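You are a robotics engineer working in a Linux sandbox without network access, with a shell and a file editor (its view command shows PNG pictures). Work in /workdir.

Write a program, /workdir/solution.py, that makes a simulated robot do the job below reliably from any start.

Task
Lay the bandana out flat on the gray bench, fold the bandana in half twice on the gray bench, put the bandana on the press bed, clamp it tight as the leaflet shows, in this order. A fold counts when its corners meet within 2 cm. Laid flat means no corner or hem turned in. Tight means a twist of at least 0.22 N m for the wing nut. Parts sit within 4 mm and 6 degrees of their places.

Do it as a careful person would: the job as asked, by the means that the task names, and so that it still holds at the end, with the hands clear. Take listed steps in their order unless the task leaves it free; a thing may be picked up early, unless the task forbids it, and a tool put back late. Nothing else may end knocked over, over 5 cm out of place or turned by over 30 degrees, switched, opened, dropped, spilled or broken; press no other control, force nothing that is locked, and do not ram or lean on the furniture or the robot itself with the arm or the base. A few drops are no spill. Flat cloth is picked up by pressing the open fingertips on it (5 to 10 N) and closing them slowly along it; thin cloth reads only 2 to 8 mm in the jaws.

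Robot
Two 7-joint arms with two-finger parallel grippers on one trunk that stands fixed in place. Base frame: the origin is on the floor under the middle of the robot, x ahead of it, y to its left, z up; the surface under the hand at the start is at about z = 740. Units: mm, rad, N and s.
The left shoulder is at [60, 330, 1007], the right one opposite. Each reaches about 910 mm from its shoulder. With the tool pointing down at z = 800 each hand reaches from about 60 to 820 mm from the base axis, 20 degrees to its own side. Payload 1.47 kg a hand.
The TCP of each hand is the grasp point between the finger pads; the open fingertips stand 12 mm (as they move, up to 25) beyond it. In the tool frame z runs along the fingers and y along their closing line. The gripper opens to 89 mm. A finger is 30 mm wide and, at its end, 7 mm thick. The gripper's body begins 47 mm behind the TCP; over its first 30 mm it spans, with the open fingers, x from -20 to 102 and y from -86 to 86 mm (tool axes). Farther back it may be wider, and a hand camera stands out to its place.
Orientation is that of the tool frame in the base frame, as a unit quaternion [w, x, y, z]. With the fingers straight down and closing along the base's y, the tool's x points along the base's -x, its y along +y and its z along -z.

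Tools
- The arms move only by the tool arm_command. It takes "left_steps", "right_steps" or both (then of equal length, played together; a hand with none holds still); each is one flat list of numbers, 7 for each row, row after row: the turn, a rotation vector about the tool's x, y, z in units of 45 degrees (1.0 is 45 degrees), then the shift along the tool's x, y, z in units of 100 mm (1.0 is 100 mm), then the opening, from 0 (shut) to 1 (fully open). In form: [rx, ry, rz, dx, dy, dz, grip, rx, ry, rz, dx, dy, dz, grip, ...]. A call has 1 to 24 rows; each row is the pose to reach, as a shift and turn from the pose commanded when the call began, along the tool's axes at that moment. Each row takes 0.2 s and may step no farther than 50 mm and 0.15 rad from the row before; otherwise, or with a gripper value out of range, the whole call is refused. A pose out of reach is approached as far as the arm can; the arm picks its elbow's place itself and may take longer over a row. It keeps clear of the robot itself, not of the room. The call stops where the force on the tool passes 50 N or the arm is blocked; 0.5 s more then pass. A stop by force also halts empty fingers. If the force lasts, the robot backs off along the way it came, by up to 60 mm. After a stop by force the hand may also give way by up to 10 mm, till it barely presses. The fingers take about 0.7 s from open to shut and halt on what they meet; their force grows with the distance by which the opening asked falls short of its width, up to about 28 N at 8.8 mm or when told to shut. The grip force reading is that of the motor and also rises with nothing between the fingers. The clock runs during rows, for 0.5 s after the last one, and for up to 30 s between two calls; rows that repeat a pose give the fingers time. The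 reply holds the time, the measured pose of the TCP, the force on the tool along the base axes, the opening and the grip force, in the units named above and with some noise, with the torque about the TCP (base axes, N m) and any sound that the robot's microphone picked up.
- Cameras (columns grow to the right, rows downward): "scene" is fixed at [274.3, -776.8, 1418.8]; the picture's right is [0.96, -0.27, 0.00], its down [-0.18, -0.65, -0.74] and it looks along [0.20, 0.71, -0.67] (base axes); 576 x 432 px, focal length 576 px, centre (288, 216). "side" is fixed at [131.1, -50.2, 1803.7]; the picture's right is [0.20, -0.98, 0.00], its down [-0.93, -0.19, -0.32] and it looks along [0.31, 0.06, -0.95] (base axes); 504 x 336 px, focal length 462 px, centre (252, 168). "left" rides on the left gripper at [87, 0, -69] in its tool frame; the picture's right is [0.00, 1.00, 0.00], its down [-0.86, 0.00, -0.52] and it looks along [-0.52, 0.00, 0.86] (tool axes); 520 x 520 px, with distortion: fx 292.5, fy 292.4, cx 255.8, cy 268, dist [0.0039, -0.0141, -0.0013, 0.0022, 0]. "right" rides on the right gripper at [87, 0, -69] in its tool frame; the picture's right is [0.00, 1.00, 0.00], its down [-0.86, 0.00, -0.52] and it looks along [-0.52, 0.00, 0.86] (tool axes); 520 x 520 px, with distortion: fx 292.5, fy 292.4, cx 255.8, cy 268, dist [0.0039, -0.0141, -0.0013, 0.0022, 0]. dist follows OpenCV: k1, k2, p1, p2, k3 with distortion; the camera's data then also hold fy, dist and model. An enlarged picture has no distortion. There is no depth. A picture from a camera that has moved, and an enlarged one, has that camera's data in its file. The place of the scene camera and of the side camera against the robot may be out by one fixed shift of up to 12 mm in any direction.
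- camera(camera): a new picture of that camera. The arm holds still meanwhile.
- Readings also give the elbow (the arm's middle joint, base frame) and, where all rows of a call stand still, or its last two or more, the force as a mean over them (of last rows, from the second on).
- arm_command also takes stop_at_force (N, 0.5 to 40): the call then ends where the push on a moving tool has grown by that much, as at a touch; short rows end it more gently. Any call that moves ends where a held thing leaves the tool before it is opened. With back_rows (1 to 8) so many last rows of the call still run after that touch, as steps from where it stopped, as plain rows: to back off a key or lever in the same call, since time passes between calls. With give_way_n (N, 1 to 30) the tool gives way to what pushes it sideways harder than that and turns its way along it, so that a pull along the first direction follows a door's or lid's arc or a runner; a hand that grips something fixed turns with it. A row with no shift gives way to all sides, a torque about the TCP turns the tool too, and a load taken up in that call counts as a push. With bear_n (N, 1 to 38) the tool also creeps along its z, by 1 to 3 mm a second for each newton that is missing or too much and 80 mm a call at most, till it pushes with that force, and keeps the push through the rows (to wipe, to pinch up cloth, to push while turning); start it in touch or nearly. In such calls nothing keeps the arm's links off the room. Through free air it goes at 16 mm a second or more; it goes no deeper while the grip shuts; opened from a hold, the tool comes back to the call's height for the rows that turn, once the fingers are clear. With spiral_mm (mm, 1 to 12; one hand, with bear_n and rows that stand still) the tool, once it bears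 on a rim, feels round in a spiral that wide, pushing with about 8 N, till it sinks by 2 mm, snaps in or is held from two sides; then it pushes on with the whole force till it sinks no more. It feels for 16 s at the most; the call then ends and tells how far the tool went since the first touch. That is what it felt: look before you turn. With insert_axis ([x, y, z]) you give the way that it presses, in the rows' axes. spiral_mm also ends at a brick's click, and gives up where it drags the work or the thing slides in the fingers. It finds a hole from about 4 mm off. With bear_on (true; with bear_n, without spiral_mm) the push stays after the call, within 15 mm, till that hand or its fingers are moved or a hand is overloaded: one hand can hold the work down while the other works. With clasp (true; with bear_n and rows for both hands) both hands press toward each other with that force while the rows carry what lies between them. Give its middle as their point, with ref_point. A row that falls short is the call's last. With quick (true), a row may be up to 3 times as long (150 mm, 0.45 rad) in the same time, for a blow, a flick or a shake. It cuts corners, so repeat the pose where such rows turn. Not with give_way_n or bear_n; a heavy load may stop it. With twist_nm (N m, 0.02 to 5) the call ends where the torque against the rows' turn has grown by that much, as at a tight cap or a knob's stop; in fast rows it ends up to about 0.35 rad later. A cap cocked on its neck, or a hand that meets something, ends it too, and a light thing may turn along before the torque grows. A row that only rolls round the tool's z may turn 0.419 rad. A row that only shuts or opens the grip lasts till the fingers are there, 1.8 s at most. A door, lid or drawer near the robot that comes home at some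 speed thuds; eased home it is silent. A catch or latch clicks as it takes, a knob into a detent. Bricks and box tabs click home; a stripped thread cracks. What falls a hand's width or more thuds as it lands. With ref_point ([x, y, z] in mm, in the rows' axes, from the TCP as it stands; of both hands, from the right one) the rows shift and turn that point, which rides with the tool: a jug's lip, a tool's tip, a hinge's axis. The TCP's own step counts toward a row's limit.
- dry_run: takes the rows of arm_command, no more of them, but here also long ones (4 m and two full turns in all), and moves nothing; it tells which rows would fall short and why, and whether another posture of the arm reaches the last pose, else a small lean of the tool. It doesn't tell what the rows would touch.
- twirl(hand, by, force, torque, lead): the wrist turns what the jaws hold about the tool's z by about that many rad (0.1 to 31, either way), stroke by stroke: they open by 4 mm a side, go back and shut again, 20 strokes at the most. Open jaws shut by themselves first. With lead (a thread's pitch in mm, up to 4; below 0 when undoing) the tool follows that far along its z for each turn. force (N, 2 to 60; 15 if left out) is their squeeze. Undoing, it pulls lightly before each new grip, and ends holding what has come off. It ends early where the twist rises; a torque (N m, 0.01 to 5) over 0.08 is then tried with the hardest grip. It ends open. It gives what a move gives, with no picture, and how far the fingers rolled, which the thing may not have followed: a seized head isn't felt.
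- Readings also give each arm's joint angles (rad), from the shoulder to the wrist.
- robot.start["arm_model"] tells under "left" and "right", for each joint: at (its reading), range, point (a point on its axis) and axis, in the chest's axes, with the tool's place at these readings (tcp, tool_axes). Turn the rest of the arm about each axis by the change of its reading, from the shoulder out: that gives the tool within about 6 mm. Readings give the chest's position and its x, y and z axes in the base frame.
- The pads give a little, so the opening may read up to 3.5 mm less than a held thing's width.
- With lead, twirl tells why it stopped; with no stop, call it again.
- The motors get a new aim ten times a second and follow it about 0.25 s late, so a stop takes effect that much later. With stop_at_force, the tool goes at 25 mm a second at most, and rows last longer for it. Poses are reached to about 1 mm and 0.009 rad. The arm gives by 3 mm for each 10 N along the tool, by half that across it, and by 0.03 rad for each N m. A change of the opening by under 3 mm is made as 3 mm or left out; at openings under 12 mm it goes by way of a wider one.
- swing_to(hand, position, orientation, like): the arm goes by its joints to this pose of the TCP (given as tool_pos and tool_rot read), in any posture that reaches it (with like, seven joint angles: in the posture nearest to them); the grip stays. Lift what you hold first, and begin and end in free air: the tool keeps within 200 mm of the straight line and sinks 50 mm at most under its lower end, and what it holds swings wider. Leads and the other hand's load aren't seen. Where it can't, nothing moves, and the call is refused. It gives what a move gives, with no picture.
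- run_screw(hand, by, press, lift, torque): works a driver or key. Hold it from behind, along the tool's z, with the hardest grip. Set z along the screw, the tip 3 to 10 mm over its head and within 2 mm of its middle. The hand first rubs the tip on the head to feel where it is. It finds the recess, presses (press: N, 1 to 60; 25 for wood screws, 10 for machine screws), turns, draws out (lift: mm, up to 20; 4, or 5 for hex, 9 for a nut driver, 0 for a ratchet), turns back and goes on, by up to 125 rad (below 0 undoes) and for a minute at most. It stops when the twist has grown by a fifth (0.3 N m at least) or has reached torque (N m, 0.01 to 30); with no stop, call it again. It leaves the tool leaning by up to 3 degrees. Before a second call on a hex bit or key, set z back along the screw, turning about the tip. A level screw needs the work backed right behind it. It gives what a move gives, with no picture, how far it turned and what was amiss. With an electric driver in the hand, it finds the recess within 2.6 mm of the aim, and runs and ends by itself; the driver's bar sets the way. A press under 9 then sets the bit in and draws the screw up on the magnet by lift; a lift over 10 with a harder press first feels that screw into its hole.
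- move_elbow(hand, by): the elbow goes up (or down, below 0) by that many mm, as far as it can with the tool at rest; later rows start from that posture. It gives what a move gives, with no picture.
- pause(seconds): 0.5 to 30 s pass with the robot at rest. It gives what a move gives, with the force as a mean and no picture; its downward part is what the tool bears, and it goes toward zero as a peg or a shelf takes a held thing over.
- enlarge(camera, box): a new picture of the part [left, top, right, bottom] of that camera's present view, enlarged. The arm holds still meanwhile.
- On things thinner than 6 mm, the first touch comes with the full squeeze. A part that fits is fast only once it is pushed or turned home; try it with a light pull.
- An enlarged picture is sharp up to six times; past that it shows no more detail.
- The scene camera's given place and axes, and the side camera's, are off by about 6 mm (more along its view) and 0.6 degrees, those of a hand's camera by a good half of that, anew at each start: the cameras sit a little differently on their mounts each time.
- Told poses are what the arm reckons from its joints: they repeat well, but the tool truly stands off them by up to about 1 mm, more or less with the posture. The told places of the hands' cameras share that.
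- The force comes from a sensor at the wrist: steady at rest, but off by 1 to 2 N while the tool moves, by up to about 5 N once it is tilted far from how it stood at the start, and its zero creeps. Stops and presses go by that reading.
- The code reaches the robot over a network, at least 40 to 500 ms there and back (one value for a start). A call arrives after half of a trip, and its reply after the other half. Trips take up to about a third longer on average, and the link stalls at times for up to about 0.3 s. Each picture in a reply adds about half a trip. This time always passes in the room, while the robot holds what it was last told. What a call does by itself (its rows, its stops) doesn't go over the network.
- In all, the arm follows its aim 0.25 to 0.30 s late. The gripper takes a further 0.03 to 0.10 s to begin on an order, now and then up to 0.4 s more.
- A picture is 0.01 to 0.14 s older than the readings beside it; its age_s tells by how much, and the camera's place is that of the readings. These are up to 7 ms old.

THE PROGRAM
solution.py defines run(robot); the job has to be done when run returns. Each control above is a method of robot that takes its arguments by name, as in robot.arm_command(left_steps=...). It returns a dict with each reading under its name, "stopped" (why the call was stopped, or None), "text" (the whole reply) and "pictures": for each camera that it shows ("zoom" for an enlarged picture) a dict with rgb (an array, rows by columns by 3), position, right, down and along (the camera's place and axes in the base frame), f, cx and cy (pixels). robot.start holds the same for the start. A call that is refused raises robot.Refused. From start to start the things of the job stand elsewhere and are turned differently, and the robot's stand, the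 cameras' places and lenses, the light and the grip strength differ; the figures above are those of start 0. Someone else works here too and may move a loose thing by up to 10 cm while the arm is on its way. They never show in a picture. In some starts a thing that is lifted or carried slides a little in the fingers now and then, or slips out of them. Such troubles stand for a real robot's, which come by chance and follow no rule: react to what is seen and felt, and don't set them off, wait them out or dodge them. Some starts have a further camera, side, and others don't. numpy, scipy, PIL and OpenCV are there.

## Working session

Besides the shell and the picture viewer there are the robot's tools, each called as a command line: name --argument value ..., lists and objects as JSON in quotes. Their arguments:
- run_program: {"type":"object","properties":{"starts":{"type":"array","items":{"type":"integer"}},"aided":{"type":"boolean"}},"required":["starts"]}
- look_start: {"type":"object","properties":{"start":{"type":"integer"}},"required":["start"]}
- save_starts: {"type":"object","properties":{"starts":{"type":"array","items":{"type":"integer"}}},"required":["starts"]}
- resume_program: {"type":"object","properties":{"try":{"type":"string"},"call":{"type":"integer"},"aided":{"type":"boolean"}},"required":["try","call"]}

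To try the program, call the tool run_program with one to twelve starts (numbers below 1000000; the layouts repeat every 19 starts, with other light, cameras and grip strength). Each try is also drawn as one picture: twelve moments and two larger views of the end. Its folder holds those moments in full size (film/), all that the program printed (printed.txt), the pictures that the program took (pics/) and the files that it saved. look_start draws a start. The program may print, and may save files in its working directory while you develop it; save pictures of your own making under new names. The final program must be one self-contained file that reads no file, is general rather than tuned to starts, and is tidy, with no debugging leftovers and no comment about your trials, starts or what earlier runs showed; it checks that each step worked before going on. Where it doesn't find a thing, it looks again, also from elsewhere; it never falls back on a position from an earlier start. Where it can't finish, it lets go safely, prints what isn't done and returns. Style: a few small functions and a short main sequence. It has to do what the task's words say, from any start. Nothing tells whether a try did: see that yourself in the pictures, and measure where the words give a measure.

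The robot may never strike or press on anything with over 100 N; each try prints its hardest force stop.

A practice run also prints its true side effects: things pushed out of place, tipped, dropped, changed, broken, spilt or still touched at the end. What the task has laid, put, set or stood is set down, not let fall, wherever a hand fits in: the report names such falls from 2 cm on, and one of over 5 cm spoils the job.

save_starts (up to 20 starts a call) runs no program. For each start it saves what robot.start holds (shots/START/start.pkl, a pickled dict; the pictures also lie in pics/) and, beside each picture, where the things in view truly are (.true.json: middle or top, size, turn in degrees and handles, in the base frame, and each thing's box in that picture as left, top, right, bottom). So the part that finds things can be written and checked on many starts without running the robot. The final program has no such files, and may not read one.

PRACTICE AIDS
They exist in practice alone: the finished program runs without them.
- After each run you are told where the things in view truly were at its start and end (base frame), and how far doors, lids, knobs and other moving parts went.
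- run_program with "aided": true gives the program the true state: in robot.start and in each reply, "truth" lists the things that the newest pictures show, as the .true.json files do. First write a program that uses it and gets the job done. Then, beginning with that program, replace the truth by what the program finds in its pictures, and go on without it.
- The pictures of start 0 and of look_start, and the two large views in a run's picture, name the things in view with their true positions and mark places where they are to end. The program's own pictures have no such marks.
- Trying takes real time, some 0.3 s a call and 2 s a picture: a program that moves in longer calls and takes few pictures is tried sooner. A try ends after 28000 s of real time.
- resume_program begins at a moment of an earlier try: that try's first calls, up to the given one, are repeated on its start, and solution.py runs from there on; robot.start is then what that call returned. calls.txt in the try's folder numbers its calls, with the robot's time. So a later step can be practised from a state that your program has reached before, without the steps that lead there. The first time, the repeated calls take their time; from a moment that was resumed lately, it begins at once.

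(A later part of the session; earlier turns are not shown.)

View /workdir/v/a.png

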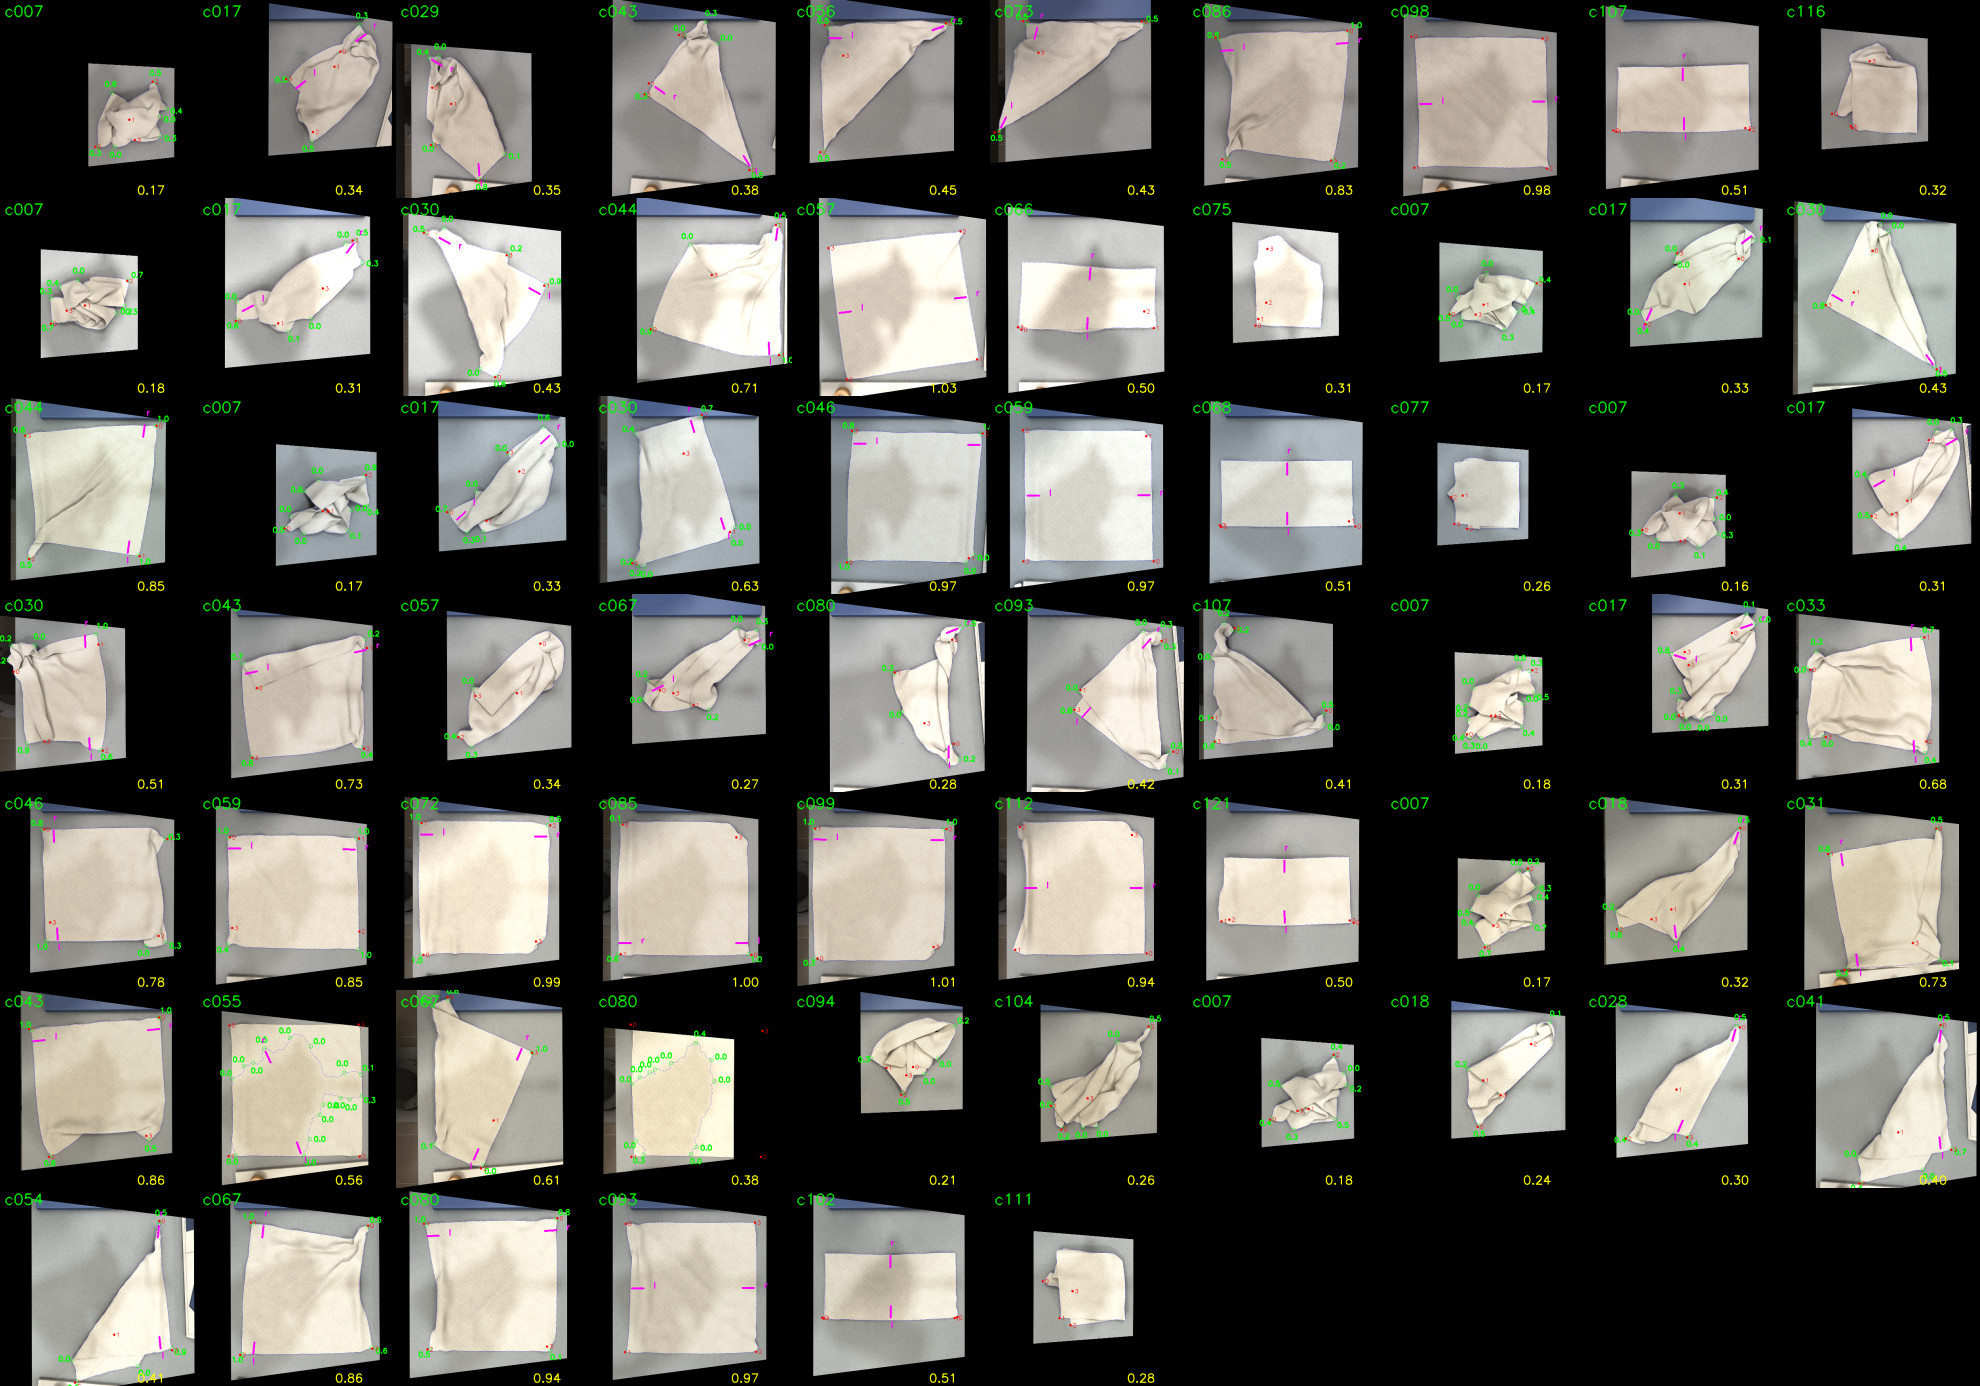

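```bash
cd /workdir && cat src/a_base.py
```

```text
import cv2
import numpy as np
from scipy.spatial.transform import Rotation

BENCH = 740.0
TIP = 25.0                      # shut fingertips beyond the TCP
WIDE = 89.0
HANDS = ('left', 'right')
SIDE = {'left': 1, 'right': -1}
UP = np.array([0.0, 0.0, 1.0])
LENS = np.array([87.0, 0.0, -69.0 - TIP])


class Trouble(Exception):
    """A step did not work out."""


# ---------------------------------------------------------------- geometry

def norm(v):
    return float(np.linalg.norm(v))


def unit(v):
    return np.asarray(v, float) / max(norm(v), 1e-9)


def heading(v):
    return float(np.degrees(np.arctan2(v[1], v[0])))


def way(deg):
    return np.array([np.cos(np.radians(deg)), np.sin(np.radians(deg))])


def nearest(angle, ref, period=180):
    return ref + (angle - ref + period / 2) % period - period / 2


def pose(xy, z, yaw, grip, tilt=0.0, roll=0.0):
    """Place of the shut fingertips. Yaw 0 has the camera toward the robot, tilt below 0 raises it."""
    return np.array([xy[0], xy[1], z, yaw, tilt, roll, grip], float)


def axes(p):
    return Rotation.from_euler('ZYX', [p[3], -p[4], p[5]], degrees=True).as_matrix() @ np.diag([-1.0, 1.0, -1.0])


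def but(p, dz=0.0, **values):
    p = np.array(p, float)
    for name, value in values.items():
        p[{'xy': slice(0, 2), 'xyz': slice(0, 3), 'z': 2, 'yaw': 3, 'tilt': 4, 'roll': 5, 'grip': 6}[name]] = value
    p[2] += dz
    return p


def view_pose(xy, height, yaw, grip=WIDE, tilt=-13.0):
    """The pose whose camera stands that high over a point of the bench."""
    p = pose(xy, BENCH + height, yaw, grip, tilt)
    p[:3] -= axes(p) @ LENS
    return p


# ---------------------------------------------------------------- the arms

class Chain:
    """Kinematics of one arm."""

    def __init__(self, model, chest):
        self.at, self.range = np.array(model['at']), np.array(model['range'])
        self.points, self.tcp = np.array(model['point']) + chest, np.array(model['tcp']) + chest
        self.axes = np.array([unit(a) for a in model['axis']])
        self.tool = Rotation.from_matrix(np.array(model['tool_axes']).T).as_matrix()
        self.tcp, self.shoulder = self.tcp + TIP * self.tool[:, 2], self.points[0]

    def forward(self, q):
        rot, shift, points, axs = np.eye(3), np.zeros(3), [], []
        for axis, point, angle in zip(self.axes, self.points, q - self.at):
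            points.append(rot @ point + shift)
            axs.append(rot @ axis)
            step = cv2.Rodrigues(axis * angle)[0]
            shift, rot = shift + rot @ (point - step @ point), rot @ step
        return rot @ self.tcp + shift, rot @ self.tool, np.array(points), np.array(axs)

    def posture(self, p):
        """Joint angles with the elbow up for a pose, or None."""
        goal, weight = axes(p), np.array([1, 1, 0.05, 1, 1, 1, 1])
        q = np.array([np.radians(heading(p[:3] - 250 * goal[:, 2] - self.points[0])) * self.axes[0][2], 0.3, 0, 2, 0, 0.85, 0])
        _, rot, _, axs = self.forward(q)
        q[6] = cv2.Rodrigues(goal @ rot.T)[0].ravel() @ axs[6]
        for _ in range(30):
            pos, rot, points, axs = self.forward(q)
            error = np.r_[(p[:3] - pos) / 300, cv2.Rodrigues(goal @ rot.T)[0].ravel()]
            if norm(error) < 2e-3:
                return q
            jac = np.vstack([np.cross(axs, pos - points).T / 300, axs.T]) * weight
            dq = weight * (jac.T @ np.linalg.solve(jac @ jac.T + 1e-3 * np.eye(6), error))
            q = q + dq * min(1, 0.5 / abs(dq).max())
            q[6] = nearest(q[6], 0, 2 * np.pi)
            q[:6] = np.clip(q[:6], self.range[:6, 0] + 0.05, self.range[:6, 1] - 0.05)
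        return None

    def stretch(self, p):
        """Distance from the shoulder to the wrist."""
        along = axes(p)[:, 2]
        arm = p[:3] - (247 + TIP) * along - self.shoulder
        return norm(arm - 76 * unit(arm - (arm @ along) * along))

    def leaning(self, p):
        """The pose, leant just enough to come within reach."""
        out = heading(p[:3] - self.shoulder) - p[3]
        sign = 1 if self.stretch(p) > 400 else -1
        for lean in range(0, 48, 2):
            leant = p + sign * lean * np.r_[0, 0, 0, 0, way(out), 0]
            if 158 < self.stretch(leant) < 632:
                break
        return leant

    def body(self, p):
        """Balls that cover the arm and the hand, as middles and radii."""
        q = self.posture(p)
        if q is None:
            raise Trouble('a pose is out of reach')
        points, rot = self.forward(q)[2], axes(p)
        links = [(points[3], points[4], 55), (points[4], points[6], 50), (points[6], p[:3] - 110 * rot[:, 2], 55),
                 (p[:3] - 110 * rot[:, 2], p[:3] - 20 * rot[:, 2], 35), (p[:3] - 130 * rot[:, 2], p[:3] + rot @ (LENS + [10, 0, -10]), 30)]
        return np.array([np.r_[a + (b - a) * k, radius] for a, b, radius in links for k in np.linspace(0, 1, 6)])


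class Arms:
    """Moves the hands through poses and keeps their readings."""

    def __init__(self, robot):
        self.robot = robot
        chest = np.array(robot.start['chest position'])
        self.chain = {h: Chain(robot.start['arm_model'][h], chest) for h in HANDS}
        self.at = {h: pose((0, 0), 0, 180 * SIDE[h], WIDE) for h in HANDS}
        self.rot, self.width, self.force, self.torque = {}, {}, {}, {}
        self.take(robot.start)

    def take(self, reply):
        for h in HANDS:
            w, x, y, z = reply[h + '_tool_rot']
            self.rot[h] = Rotation.from_quat([x, y, z, w]).as_matrix()
            yaw, pitch, roll = Rotation.from_matrix(self.rot[h] @ np.diag([-1.0, 1.0, -1.0])).as_euler('ZYX', degrees=True)
            self.at[h] = but(self.at[h], xyz=reply[h + '_tool_pos'] + TIP * self.rot[h][:, 2], yaw=nearest(yaw, self.at[h][3], 360), tilt=-pitch, roll=roll)
            self.width[h] = reply[h + '_width']
            self.force[h], self.torque[h] = np.array(reply[h + '_wrist_force']), np.array(reply[h + '_torque'])
        self.reply = reply
        return reply

    def row(self, h, p):
        turn = Rotation.from_matrix(self.rot[h].T @ axes(p)).as_rotvec() / (np.pi / 4)
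        shift = self.rot[h].T @ (p[:3] - TIP * axes(p)[:, 2] - self.at[h][:3]) + [0, 0, TIP]
        return [*map(float, turn), *map(float, shift / 100), float(np.clip(p[6] / WIDE, 0, 1))]

    def play(self, rows, **options):
        """Runs rows, each a dict of poses by hand; tells whether they all ran."""
        while rows:
            count = next((i for i, row in enumerate(rows[:24]) if any(abs(p[3] - self.at[h][3]) > 165 for h, p in row.items())), 24)
            part, rows = rows[:count], rows[count:]
            steps = {h + '_steps': [v for row in part for v in self.row(h, row[h])] for h in part[0]}
            reply = self.robot.arm_command(**steps, **options)
            for h, p in part[-1].items():
                self.at[h] = p.copy()
            self.take(reply)
            if reply['stopped']:
                return False
            if 'bear_n' not in options and any(norm(self.at[h][:3] - p[:3]) > 25 or abs(self.at[h][3] - p[3]) > 12 for h, p in part[-1].items()):
                raise Trouble('a hand fell short of its goal')
        return True

    def travel(self, *legs, step=38.0, turn=6.5, **options):
        """Moves along straight legs, each a dict of poses by hand."""
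        now, rows = {h: self.at[h] for leg in legs for h in leg}, []
        for leg in legs:
            goal = {**now, **leg}
            count = int(np.ceil(max(1, *(max(norm((goal[h] - p)[:3]) / step, abs(goal[h] - p)[3:6].sum() / turn) for h, p in now.items()))))
            rows += [{h: but(p + (goal[h] - p) * i / count, grip=goal[h][6]) for h, p in now.items()} for i in range(1, count + 1)]
            now = goal
        return self.play([{h: self.chain[h].leaning(p) for h, p in row.items()} for row in rows], **options)

    def go(self, h, *poses, **options):
        return self.travel(*({h: p} for p in poses), **options)

    def swing(self, h, p):
        """Goes by the joints to a pose, in the posture with the elbow up."""
        x, y, z, w = map(float, Rotation.from_matrix(axes(p)).as_quat())
        like = self.chain[h].posture(p)
        if like is None:
            raise Trouble('a pose is out of reach')
        reply = self.robot.swing_to(hand=h, position=list(map(float, p[:3] - TIP * axes(p)[:, 2])), orientation=[w, x, y, z], like=list(map(float, like)))
        self.at[h] = but(p, grip=self.at[h][6])
        self.take(reply)

    def gap(self, poses):
        """Clearance between the two arms in these poses."""
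        a, b = (self.chain[h].body(self.chain[h].leaning(poses.get(h, self.at[h]))) for h in HANDS)
        return (np.linalg.norm(a[:, None, :3] - b[None, :, :3], axis=2) - a[:, None, 3] - b[None, :, 3]).min()

    def yaw_range(self, h, xy):
        middle = heading(np.asarray(xy)[:2] - self.chain[h].points[0][:2]) + 180 * SIDE[h]
        return middle - 160, middle + 160

    def picture(self, h, box=(0, 0, 520, 520)):
        return Picture(self.robot.enlarge(camera=h, box=[int(v) for v in box])['pictures']['zoom'])

    def close_up(self, h, points, margin=6):
        """An enlarged picture that takes in these points."""
        seen = (np.asarray(points) - self.at[h][:3]) @ self.rot[h] - LENS
        pixels = 292 * np.c_[seen[:, 1], seen @ [-0.856, 0, -0.517]] / (seen @ [-0.517, 0, 0.856])[:, None] + [256, 268]
        half = np.clip(np.ptp(pixels, axis=0).max() / 2 + margin, 44, 260)
        middle = np.clip((pixels.min(0) + pixels.max(0)) / 2, half, 520 - half)
        return self.picture(h, np.r_[middle - half, middle + half])


# ---------------------------------------------------------------- pictures

class Picture:
    """A picture with its camera's place."""

    def __init__(self, data):
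        self.rgb, self.place = data['rgb'], np.array(data['position'], float)
        self.rot = np.array([data['right'], data['down'], data['along']], float)
        self.lens = np.array([[data['f'], 0, data['cx'] - 0.5], [0, data['f'], data['cy'] - 0.5], [0, 0, 1]])

    def pixel(self, points):
        seen = (np.asarray(points) - self.place) @ (self.lens @ self.rot).T
        return seen[..., :2] / seen[..., 2:]

    def ray(self, pixel):
        return unit(np.linalg.solve(self.lens @ self.rot, [pixel[0], pixel[1], 1.0]))

    def on_level(self, pixel, z):
        ray = self.ray(pixel)
        return (self.place + ray * (z - self.place[2]) / ray[2])[:2]


class Plan:
    """A picture redrawn to scale on a level plane; columns run along x, rows along y."""

    def __init__(self, picture, middle, half, z=BENCH, scale=1.0):
        self.picture, self.z, self.scale = picture, z, scale
        self.origin = np.asarray(middle, float)[:2] - half
        size = np.int32(np.ones(2) * half * 2 * scale)
        warp = picture.lens @ picture.rot @ np.c_[np.eye(3)[:, :2] / scale, np.r_[self.origin, z] - picture.place]
        flags = cv2.INTER_CUBIC | cv2.WARP_INVERSE_MAP
        self.rgb = cv2.warpPerspective(picture.rgb, warp, tuple(size), flags=flags).astype(np.float32)
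        self.seen = cv2.warpPerspective(np.ones(picture.rgb.shape[:2], np.uint8), warp, tuple(size), flags=cv2.WARP_INVERSE_MAP) > 0
        smooth = cv2.GaussianBlur(self.rgb, (0, 0), 1.0) + 3
        self.warmth, self.light = np.log(smooth[..., 0] / smooth[..., 2]), smooth.mean(axis=2)
        self.grid = self.xy(np.stack(np.meshgrid(np.arange(size[0]), np.arange(size[1])), axis=-1))

    def xy(self, pixels):
        return np.asarray(pixels, float) / self.scale + self.origin

    def index(self, xy):
        cols, rows = np.int32(np.round((np.asarray(xy)[..., :2] - self.origin) * self.scale)).T
        return np.clip(rows, 0, self.seen.shape[0] - 1), np.clip(cols, 0, self.seen.shape[1] - 1)

    def outlines(self, mask):
        found = cv2.findContours(mask.astype(np.uint8), cv2.RETR_EXTERNAL, cv2.CHAIN_APPROX_NONE)[0]
        return sorted((self.xy(c[:, 0]) for c in found), key=area, reverse=True)

    def fill(self, outline):
        return cv2.fillPoly(np.zeros(self.seen.shape, np.uint8), [np.int32(np.round((outline - self.origin) * self.scale))], 1) > 0


def area(outline):
    return cv2.contourArea(np.float32(outline))


def morph(mask, kind, size):
    return cv2.morphologyEx(mask.astype(np.uint8), kind, cv2.getStructuringElement(cv2.MORPH_ELLIPSE, (size, size))) > 0


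def box_of(outline):
    """Middle, length, width and heading of the smallest box round an outline."""
    middle, (a, b), angle = cv2.minAreaRect(np.float32(outline))
    return np.array(middle), max(a, b), min(a, b), angle if a >= b else angle + 90
```

```bash
cd /workdir && cat src/c_cloth.py && cat src/z_debug.py && cat e.py && cat mk.sh show.sh sum.sh ld.py
```

```text
# ---------------------------------------------------------------- seeing the cloth

CLOTH = 330.0


def find_press(arms):
    for spot in ((480, -235), (440, -50), (400, -450)):
        arms.go('right', view_pose(spot, 490, -180))
        plan = Plan(arms.picture('right'), spot, 420, BENCH + 16)
        lit = plan.seen & (plan.light > 0.3 * np.percentile(plan.light[plan.seen], 80))
        for outline in plan.outlines(morph(lit & (plan.warmth < np.median(plan.warmth[lit]) - 0.25), cv2.MORPH_OPEN, 5)):
            middle, length, width, angle = box_of(outline)
            if abs(length - 320) < 25 and abs(width - 230) < 25:
                return middle, nearest(angle, 0)
    raise Trouble('the press is not to be seen')


def cloth_mask(plan, region):
    """What is warmer and lighter than the bare bench in a region, or glares."""
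    region = region & plan.seen & (plan.rgb[..., 0] < 240)
    bare = region & (abs(plan.warmth - np.percentile(plan.warmth[region], 20)) < 0.05)
    lighter = np.log(plan.light / np.median(plan.light[bare]))
    warm = (plan.warmth - np.median(plan.warmth[bare]) + 0.17 * np.maximum(lighter, -0.2) > 0.062) & (lighter > -0.6)
    return morph(plan.seen & (warm | (plan.rgb[..., 0] > 248)), cv2.MORPH_OPEN, 3)


class Yard:
    """The free part of the bench beside the press, where the cloth is worked."""

    def __init__(self, arms, press):
        self.arms, self.press = arms, press
        self.middle = np.array([np.clip(press[0] - 15, 430, 510), press[1] + 310])
        self.taken = None

    def rest(self, h):
        return pose(self.middle + [-40, 310 * SIDE[h]], 960, 270 * SIDE[h], WIDE)

    def has_room(self, h, p):
        """Whether the hand reaches a pose upright and keeps off the press's studs."""
        studs = (np.array([[x, 0, 0] for x in (-140, 140)]) + np.r_[self.press - p[:2], 0]) @ axes(p)
        return abs(self.arms.chain[h].leaning(p)[4:6]).max() < 7 and not ((abs(studs[:, 0] - 42) < 82) & (abs(studs[:, 1]) < 85)).any()

    def survey(self, plan, others, light):
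        """Notes what else is cloth-coloured, and how far the free bench goes toward the robot and away from it."""
        self.taken = morph(morph(others, cv2.MORPH_CLOSE, 15), cv2.MORPH_DILATE, 9)
        strip, x = abs(plan.grid[:, 0, 1] - self.middle[1]) < 170, plan.grid[0, :, 0]
        free = ((plan.light[strip] > 0.5 * light).mean(axis=0) > 0.5) & (self.taken[strip].sum(axis=0) < 10)
        self.edge = max(x[~free & (x < self.middle[0] - 150)], default=x[0])
        self.near = max(self.edge + 10, 240)
        self.far = min([*x[~free & (x > self.middle[0] + 150)] - 4, self.near + 440, 700])
        log('free', self.edge, self.near, self.far, self.press)

    def look(self):
        """The cloth's outline."""
        arms = self.arms
        arms.travel({'left': view_pose(self.middle, 520, 180), 'right': self.rest('right')})
        plan = Plan(arms.picture('left'), self.middle, 320)
        inner = (abs(plan.grid - self.middle) < 185).all(axis=2) & plan.seen
        mask = cloth_mask(plan, inner)
        if self.taken is None:
            outline = max(plan.outlines(mask), key=lambda o: (plan.fill(o) & inner).sum())
            self.survey(plan, mask & ~plan.fill(outline), np.median(plan.light[inner]))
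        outline = max(plan.outlines(mask & ~self.taken), key=lambda o: (plan.fill(o) & inner).sum())
        near = morph(plan.fill(outline), cv2.MORPH_DILATE, 13) & ~self.taken
        plan = Plan(arms.close_up('left', np.c_[outline, np.full(len(outline), BENCH)], 14), self.middle, 320)
        self.plan = plan
        return even(plan.outlines(cloth_mask(plan, inner & ~near & ~self.taken) & near)[0])


def even(outline):
    """An outline smoothed, anticlockwise, with a point every millimetre."""
    if cv2.contourArea(np.float32(outline), True) < 0:
        outline = outline[::-1]
    ring = np.mean([np.roll(outline, k, axis=0) for k in range(-2, 3)], axis=0)
    ring = np.vstack([ring, ring[:1]])
    run = np.r_[0, np.cumsum(np.linalg.norm(np.diff(ring, axis=0), axis=1))]
    return np.stack([np.interp(np.arange(0, run[-1]), run, ring[:, k]) for k in (0, 1)], axis=1)


class Corner:
    """A pointed place of an outline, rated by how much it looks like one of the cloth's own corners."""

    def __init__(self, outline, i):
        arms = [outline[(i + s * np.arange(len(outline) // 2)) % len(outline)] for s in (1, -1)]
        self.edges = [unit(a[18:26].mean(0) - a[4:10].mean(0)) for a in arms]
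        bases = [a[4:26].mean(0) for a in arms]
        self.angle = np.degrees(np.arccos(np.clip(self.edges[0] @ self.edges[1], -1, 1)))
        self.inward = unit(self.edges[0] + self.edges[1])
        self.xy, self.index = outline[i], i
        try:
            tip = bases[0] + self.edges[0] * np.linalg.solve(np.c_[self.edges[0], -self.edges[1]], bases[1] - bases[0])[0]
        except np.linalg.LinAlgError:
            tip = self.xy - 50 * self.inward
        self.blunt = norm(tip - self.xy) * np.sin(np.radians(self.angle / 2))
        self.straight = [straight_length(a) for a in arms]
        square = fade(abs(self.angle - 90), 7, 25) * fade(self.blunt, 2, 6) * (1 - 0.7 * fade(min(self.straight), 25, 80))
        self.score = max(square, 0.5 * fade(self.angle, 65, 100))


def fade(value, full, none):
    return float(np.clip((none - value) / (none - full), 0, 1))


def straight_length(points):
    for n in range(15, len(points), 5):
        part = points[4:n] - points[4]
        along = unit(part[-1])
        if abs(part @ [along[1], -along[0]]).max() > 1.5 + 0.025 * n:
            return n - 5
    return len(points)


def corners_of(outline):
    ahead, back = np.roll(outline, -12, axis=0) - outline, outline - np.roll(outline, 12, axis=0)
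    bend = np.degrees(np.arctan2(back[:, 0] * ahead[:, 1] - back[:, 1] * ahead[:, 0], (back * ahead).sum(1)))
    peak = np.max([np.roll(bend, k) for k in range(-12, 13)], axis=0)
    return sorted((Corner(outline, i) for i in np.flatnonzero((bend == peak) & (bend > 42))), key=lambda c: -c.score)


# ---------------------------------------------------------------- handling the cloth

def yaws_along(arms, h, xy, direction):
    """The yaws along a direction that the wrist can take at a place."""
    low, high = arms.yaw_range(h, xy)
    return [y for y in nearest(direction, (low + high) / 2) + np.array([-180, 0, 180]) if low < y < high]


def pinch(arms, goals, centre):
    """Presses open fingertips on the cloth and shuts them along it; tells whether all these hands hold it."""
    arms.travel({h: but(p, z=BENCH + 110) for h, p in goals.items()}, {h: but(p, z=BENCH + 18) for h, p in goals.items()})
    for attempt in range(4):
        arms.travel({h: but(p, z=BENCH + 1) for h, p in goals.items()}, stop_at_force=8)
        arms.play([{h: but(arms.at[h], grip=p[6] * k) for h, p in goals.items()} for k in np.linspace(1, 0, 7)], bear_n=6 + attempt)
        log('PINCH', attempt, [(round(p[6]), arms.width[h]) for h, p in goals.items()])
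        goals = {h: but(p, xy=p[:2] + 6 * unit(centre - p[:2]), grip=p[6] + 10) for h, p in goals.items() if h not in holding(arms, goals)}
        if not goals:
            return True
        arms.travel({h: but(arms.at[h], dz=15) for h in goals}, *3 * [{h: but(p, z=arms.at[h][2] + 15) for h, p in goals.items()}])
    return False


def holding(arms, hands):
    return [h for h in hands if arms.width[h] > 0.9]


def let_go(arms, hands, grip=30.0):
    opened = {h: but(arms.at[h], grip=grip) for h in hands}
    arms.travel(opened, opened, opened, {h: but(p, z=max(p[2], BENCH + 130)) for h, p in opened.items()})


def shake(arms, poses):
    arms.travel(*({h: but(p, xy=p[:2] + [dx, 0], dz=dz) for h, p in poses.items()} for dx, dz in ((45, 15), (-45, 0), (45, 15), (-45, 0), (0, 0))),
                step=130, turn=15, quick=True)


def trail(yard, h):
    """Hangs the cloth from the hand that holds it and lays it out lengthwise."""
    arms, mirror, yaw = yard.arms, np.array([1, SIDE[h]]), 135 * SIDE[h]
    start, end = yard.middle + mirror * [-140, 140], yard.middle + mirror * [135, -125]
    top = pose(start + mirror * [25, -25], BENCH + 440, yaw, 0)
    arms.go(h, but(arms.at[h], dz=60), top, step=45)
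    shake(arms, {h: top})
    arms.go(h, top, but(top, xy=start, dz=-10), pose(start + mirror * [45, -45], BENCH + 365, yaw, 0), pose(end, BENCH + 8, yaw, 0), step=35)
    let_go(arms, [h])


def drag_out(yard, outline, corners):
    arms = yard.arms
    for c in sorted(corners, key=lambda c: -norm(c.xy - outline.mean(0)) - 20 * c.score):
        xy = c.xy + 24 * c.inward
        grips = [pose(xy, BENCH, y, 44) for y in yaws_along(arms, 'left', xy, heading(c.inward))]
        for grip in sorted(grips, key=lambda p: abs(p[3] - 200)):
            if yard.has_room('left', grip):
                return trail(yard, 'left') if pinch(arms, {'left': grip}, outline.mean(0)) else let_go(arms, ['left'])


def side_by_side(middle, span, direction, z, yaws):
    return {h: pose(middle + SIDE[h] * span / 2 * way(direction), z, yaws[h], 0) for h in HANDS}


def grips_for(yard, places, ridges, opening=44):
    """Poses for pinching two places at once, with the most room between the arms; None if there is too little."""
    arms, options = yard.arms, []
    for order in ((0, 1), (1, 0)):
        direction = nearest(heading(places[order[0]] - places[order[1]]), 90, 360)
        if not -25 < direction < 205:
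            continue
        choices = [[pose(places[k], BENCH, y, opening) for y in yaws_along(arms, h, places[k], ridges[k])
                    if abs(y - direction + 90 - 180 * SIDE[h]) < 160] for h, k in zip(HANDS, order)]
        for left, right in ((a, b) for a in choices[0] for b in choices[1]):
            if yard.has_room('left', left) and yard.has_room('right', right):
                grips = {'left': left, 'right': right}
                outward = (way(right[3]) - way(left[3])) @ unit(left[:2] - right[:2])
                options.append((min(arms.gap(grips), 60) + 10 * outward, arms.gap(grips), grips))
    options = [o for o in options if o[1] > 5]
    return max(options, key=lambda o: o[0])[2] if options else None


def spread(yard, grips, centre):
    """Pinches two places, pulls the cloth taut between them and lays it down."""
    arms = yard.arms
    if not pinch(arms, grips, centre):
        return let_go(arms, HANDS)
    line = grips['left'][:2] - grips['right'][:2]
    middle, span, direction = (grips['left'][:2] + grips['right'][:2]) / 2, norm(line), nearest(heading(line), 90, 360)
    ahead = np.array([1 if (middle - centre) @ way(direction - 90) > -15 else -1, 0])
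    yaws = {h: min((90 * SIDE[h], 270 * SIDE[h]), key=lambda y: abs(y - 90 - grips[h][3] + direction)) for h in HANDS}
    hang, high = yard.middle - 60 * ahead, BENCH + 365
    legs = [side_by_side(middle + (hang - middle) * k, span - 15, direction + (90 - direction) * k, BENCH + 60 + (high - BENCH - 60) * k,
                         {h: grips[h][3] + (yaws[h] - grips[h][3]) * k for h in HANDS}) for k in (0, 0.33, 0.67, 1)]
    log('gaps', [round(arms.gap(l)) for l in legs], yaws, ahead)
    arms.travel(*legs)
    arms.travel(side_by_side(hang, 430, 90, high, yaws), stop_at_force=1.5)
    span = norm(arms.at['left'][:2] - arms.at['right'][:2]) - 4
    log('span', span)
    shake(arms, side_by_side(hang, span - 8, 90, high, yaws))
    held = holding(arms, HANDS)
    if len(held) < 2:
        arms.travel({h: yard.rest(h) for h in HANDS if h not in held})
        return held and trail(yard, held[0])
    lay_down(yard, span, yaws, ahead[0])


def lay_down(yard, span, yaws, sign):
    """Draws the hanging cloth out over the bench, away from the robot or toward it, and smooths the pinches out."""
    arms, skew = yard.arms, np.degrees(np.arccos(min(1, 340 / span)))
    first = max(yard.edge - 50, 205) if sign > 0 else yard.far
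    length = abs((yard.far if sign > 0 else yard.near) - first) - 32 - span / 2 * np.sin(np.radians(skew))

    def at(x, z, grip=0.0):
        poses = side_by_side(np.array([first + sign * x, yard.middle[1]]), span, 90 - skew * np.clip(x / length * 1.3 - 0.3, 0, 1), BENCH + z, yaws)
        return {h: but(p, grip=grip) for h, p in poses.items()}
    high = min(330, length + 20)
    arms.travel(at(0, high), at(0, high - 15), at(0, high - 30), at(20, high - 70), at(high - 110, 65), at(length - 27, 22), at(length - 45, 3), step=28)
    z = np.mean([arms.at[h][2] for h in HANDS]) - BENCH
    arms.play([at(length - 45 + 45 * k, z, 50 * k) for k in np.linspace(0, 1, 7)], bear_n=3)
    arms.travel({h: but(arms.at[h], dz=130) for h in HANDS})


def is_flat(outline):
    middle, length, width, angle = box_of(outline)
    tips = [middle + a * length / 2 * way(angle) + b * width / 2 * way(angle + 90) for a in (-1, 1) for b in (-1, 1)]
    missing = max(np.linalg.norm(outline - tip, axis=1).min() for tip in tips)
    log('box %.0f %.0f area %.3f miss %.0f' % (length, width, area(outline) / CLOTH ** 2, missing))
    return area(outline) > 0.96 * CLOTH ** 2 and missing < 18


def pairs_of(outline, corners, held):
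    """Pairs of corners to lift the cloth by, each with how much the edge between them looks like a hem; the best first."""
    found = []
    for a, b in ((a, b) for a in corners for b in corners if norm(a.xy - b.xy) > 215):
        length, along = norm(b.xy - a.xy), unit(b.xy - a.xy)
        edge = outline[np.arange(a.index, a.index + (b.index - a.index) % len(outline)) % len(outline)]
        bulge = np.percentile(abs((edge - a.xy) @ [along[1], -along[0]]), 85)
        hem = fade(bulge, 3, 40) * fade(length, CLOTH + 12, CLOTH + 60) * (1 - 0.6 * fade(length, CLOTH - 80, CLOTH - 15))
        again = all(min(norm(c.xy - xy) for xy in held) < 55 for c in (a, b))
        score = hem * (0.6 + a.score + b.score) + 0.2 * fade(abs(length - CLOTH), 30, 150) * (0.5 + a.score + b.score) + 0.1 * abs(along[1])
        found.append((score * (0.5 if again else 1), hem, a, b))
    return sorted(found, key=lambda f: -f[0])


def pair_grips(yard, hem, a, b):
    along = unit(b.xy - a.xy)
    inside = np.array([-along[1], along[0]])
    places, ridges = [], []
    for c, s in ((a, 1), (b, -1)):
        square = hem > 0.2 and c.angle > 70
        places.append(c.xy + (17 * s * along + 28 * inside if square else 24 * c.inward))
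        ridges.append(heading(along if square or c.angle > 100 else c.inward))
    return grips_for(yard, places, ridges)


def lay_flat(yard):
    arms, areas = yard.arms, []
    for attempt in range(8):
        held = [arms.at[h][:2] for h in HANDS]
        outline = yard.look()
        corners = corners_of(outline)
        if is_flat(outline):
            show_cloth(yard, outline, corners)
            return outline
        areas.append(area(outline) / CLOTH ** 2)
        stuck = len(areas) > 3 and max(areas[-3:]) < min(max(areas[:-3]) + 0.02, 0.7)
        pairs = pairs_of(outline, corners, held) if areas[-1] > 0.24 and not stuck else []
        log('pairs', [(round(float(s), 2), round(h, 2), a.xy.round().tolist(), b.xy.round().tolist()) for s, h, a, b in pairs[:3]])
        grips = next(filter(None, (pair_grips(yard, *pair[1:]) for pair in pairs)), None)
        show_cloth(yard, outline, corners, grips)
        if grips:
            spread(yard, grips, outline.mean(0))
        else:
            areas = []
            drag_out(yard, outline, corners)
    outline = yard.look(); show_cloth(yard, outline, corners_of(outline)); is_flat(outline)
    return outline


def fold(yard, outline, direction, single=False):
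    """Lifts the cloth by its middle line, so that the halves hang together, and lays it down again."""
    arms = yard.arms
    middle, _, _, angle = box_of(outline)
    along = way(nearest(angle, direction, 90))
    low, high = np.percentile((outline - middle) @ along, [12, 88])
    across = np.array([-along[1], along[0]])
    middle = middle + along * (low + high) / 2 + across * np.mean(np.percentile((outline - middle) @ across, [10, 90]) * 0)
    grips = grips_for(yard, [middle + s * ((high - low) / 2 - 21) * along for s in (-1, 1)], 2 * [heading(along)], 48)
    show_cloth(yard, outline, (), grips)
    line = grips['left'][:2] - grips['right'][:2]
    direction, span = nearest(heading(line), 90, 360), norm(line)
    if single:
        grips, span = {'right': but(grips['right'], xy=middle, grip=56)}, 0
    if not pinch(arms, grips, middle):
        raise Trouble('no grip')
    square = 90 * round(direction / 90)
    ahead = way(90 - square if square != 180 else -90)

    def at(x, z, lean, grip=0.0):
        poses = side_by_side(yard.middle + x * ahead, span, square, BENCH + z, {h: grips.get(h, grips['right'])[3] + square - direction for h in HANDS})
        return {h: but(poses[h], grip=grip, roll=lean * np.sign(way(poses[h][3] - 90) @ ahead)) for h in grips}
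    arms.travel({h: but(arms.at[h], z=BENCH + 190, grip=0) for h in grips}, at(-150, 185, 0), at(-150, 180, 10), at(-150, 170, 20), step=25)
    log('held', [arms.width[h] for h in grips]); arms.picture('right')
    arms.travel(at(-130, 148, 25), at(-35, 50, 25), at(30, 18, 25), at(70, 9, 25), at(70, 9, 25), at(70, 9, 25, 24), at(70, 9, 25, 24), at(70, 9, 25, 24), at(100, 65, 25, 24), at(100, 130, 0, 24), step=28)

# ---- debug layer
import time as _t, pickle as _pk, traceback as _tb
np.set_printoptions(precision=1, suppress=True, linewidth=200)
def log(*a):
    with open('log.txt', 'a') as f: print(*a, file=f)
class Spy:
    def __init__(s, r): s.r = r; s.start = r.start; s.Refused = r.Refused; s.n = 0; s.truth = r.start.get('truth') or []; s.t0 = _t.time()
    def __getattr__(s, name):
        def call(**kw):
            try: r = getattr(s.r, name)(**kw)
            except s.r.Refused as e:
                log('REFUSED', name, e); raise
            s.n += 1
            hs = [h for h in HANDS if h + '_steps' in kw or kw.get('hand') == h]
            if r.get('pictures'):
                s.truth = r.get('truth') or []
                p = list(r['pictures'].values())[0]
                ok, jpg = cv2.imencode('.png', p['rgb'])
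                _pk.dump(({**p, 'rgb': None}, s.truth, kw, jpg.tobytes() if False else None), open('p%03d.pkl' % s.n, 'wb'))
                cv2.imwrite('p%03d.png' % s.n, p['rgb'][..., ::-1])
                c = s.thing('bandana')
                log(s.n, 'pic', kw['camera'][0], *([np.int32(c[0]['own_corners']).tolist(), c[0]['lies_open'], c[0]['top_z']] if c and DEBUG_CLOTH else []))
            elif 'clock' in r:
                extra = [l for l in r['text'].split('\n') if not l.startswith(('left_', 'right_', 'chest', 'clock', 'left joints', 'right joints'))]
                opt = {k: v for k, v in kw.items() if k not in ('left_steps', 'right_steps', 'position', 'orientation', 'like', 'hand')}
                log(s.n, name[:5], r['clock'], '%ds' % (_t.time() - s.t0), opt or '', *[f"{h[0]}{r[h+'_tool_pos']} F{r[h+'_wrist_force']} T{r[h+'_torque'][2]} w{r[h+'_width']} q{np.round(r[h+'_joint angles'],1)[[2,6]]}" for h in hs], ' | '.join(extra)[:200])
            return r
        return call
    def thing(s, name): return [t for t in s.truth if t['name'] == name]
DEBUG_CLOTH = True
def dump(name, img): cv2.imwrite(name + '.png', np.clip(img, 0, 255).astype(np.uint8)[..., ::-1])
def show_cloth(yard, outline, found=(), grips=None, tag='c'):
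    plan, spy = yard.plan, yard.arms.robot
    im = np.ascontiguousarray(plan.rgb.clip(0, 255).astype(np.uint8)); px = lambda p: tuple(np.int32(np.round((np.array(p[:2]) - plan.origin) * plan.scale)).tolist())
    for p in outline[::3]: cv2.circle(im, px(p), 0, (0, 0, 255), -1)
    for c in found:
        cv2.circle(im, px(c.xy), 5, (0, 255, 0), 1); cv2.putText(im, '%.1f' % c.score, px(c.xy - 22 * c.inward - [12, -4]), 0, 0.6, (0, 255, 0), 2)
    for h, p in (grips or {}).items(): cv2.line(im, px(p[:2] - 15 * way(p[3])), px(p[:2] + 15 * way(p[3])), (255, 0, 255), 3); cv2.putText(im, h[0], px(p[:2] - 40 * way(p[3])), 0, 0.7, (255, 0, 255), 2)
    t = spy.thing('bandana')
    for k, p in enumerate(t[0]['own_corners'] if t else []):
        q = plan.picture.on_level(plan.picture.pixel(p), plan.z)
        cv2.circle(im, px(q), 3, (255, 0, 0), -1); cv2.putText(im, str(k), px(q + [5, 5]), 0, 0.5, (255, 0, 0), 1)
    cv2.putText(im, '%s %.2f' % (getattr(yard, 'how', ''), area(outline) / CLOTH ** 2), (400, 560), 0, 1, (255, 255, 0), 2); yard.how = ''; dump('%s%03d' % (tag, spy.n), im[70:-70, 70:-70])
    _pk.dump((outline, t), open('%s%03d.pkl' % (tag, spy.n), 'wb'))
def run(robot):
    try: job(Spy(robot))
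    except Exception: log(_tb.format_exc()); print('exception, see log')
def job(robot):
    arms = Arms(robot)
    for h in HANDS: arms.swing(h, pose((420, 300 * SIDE[h]), 1050, 180 * SIDE[h], WIDE))
    press, ang = find_press(arms); log('press', press, ang)
    yard = Yard(arms, press)
    outline = lay_flat(yard)
    if area(outline) < 0.85 * CLOTH ** 2: return
    fold(yard, outline, 0)
    outline = yard.look(); is_flat(outline)
    fold(yard, outline, 90, single=press[0] > 460)
    outline = yard.look(); is_flat(outline); show_cloth(yard, outline)
cd /workdir; cat src/*.py ${1:-e.py} > solution.py; python3 -m py_compile solution.py && date
#!/bin/bash
# show.sh cols size pattern [nth-last batch]
cd /workdir; n=$(ls runs | cut -d_ -f1 | sort -u | tail -${4:-1} | head -1)
python3 mont.py v/a.png $1 $2 $(for d in $(ls -dv runs/${n}_*); do ls -v $d/$3.png; done)
#!/bin/bash
# sum.sh regex [nth-last]: one line per start
cd /workdir; n=$(ls runs | cut -d_ -f1 | sort -u | tail -${2:-1} | head -1)
for d in $(ls -dv runs/${n}_*); do echo "${d#runs/}: $(grep -E "$1" $d/log.txt | cut -c1-${W:-60} | tr '\n' ';')"; done
import pickle, cv2, numpy as np, glob, re, os
def load(f):
    meta, truth, kw, _ = pickle.load(open(f[:-4]+'.pkl','rb')); meta['rgb']=cv2.imread(f[:-4]+'.png')[...,::-1].copy(); return meta, truth
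def press_of(d):
    return np.array([float(v) for v in re.search(r'press \[(.*?)\]',open(d+'/log.txt').read())[1].split()[:2]])
```

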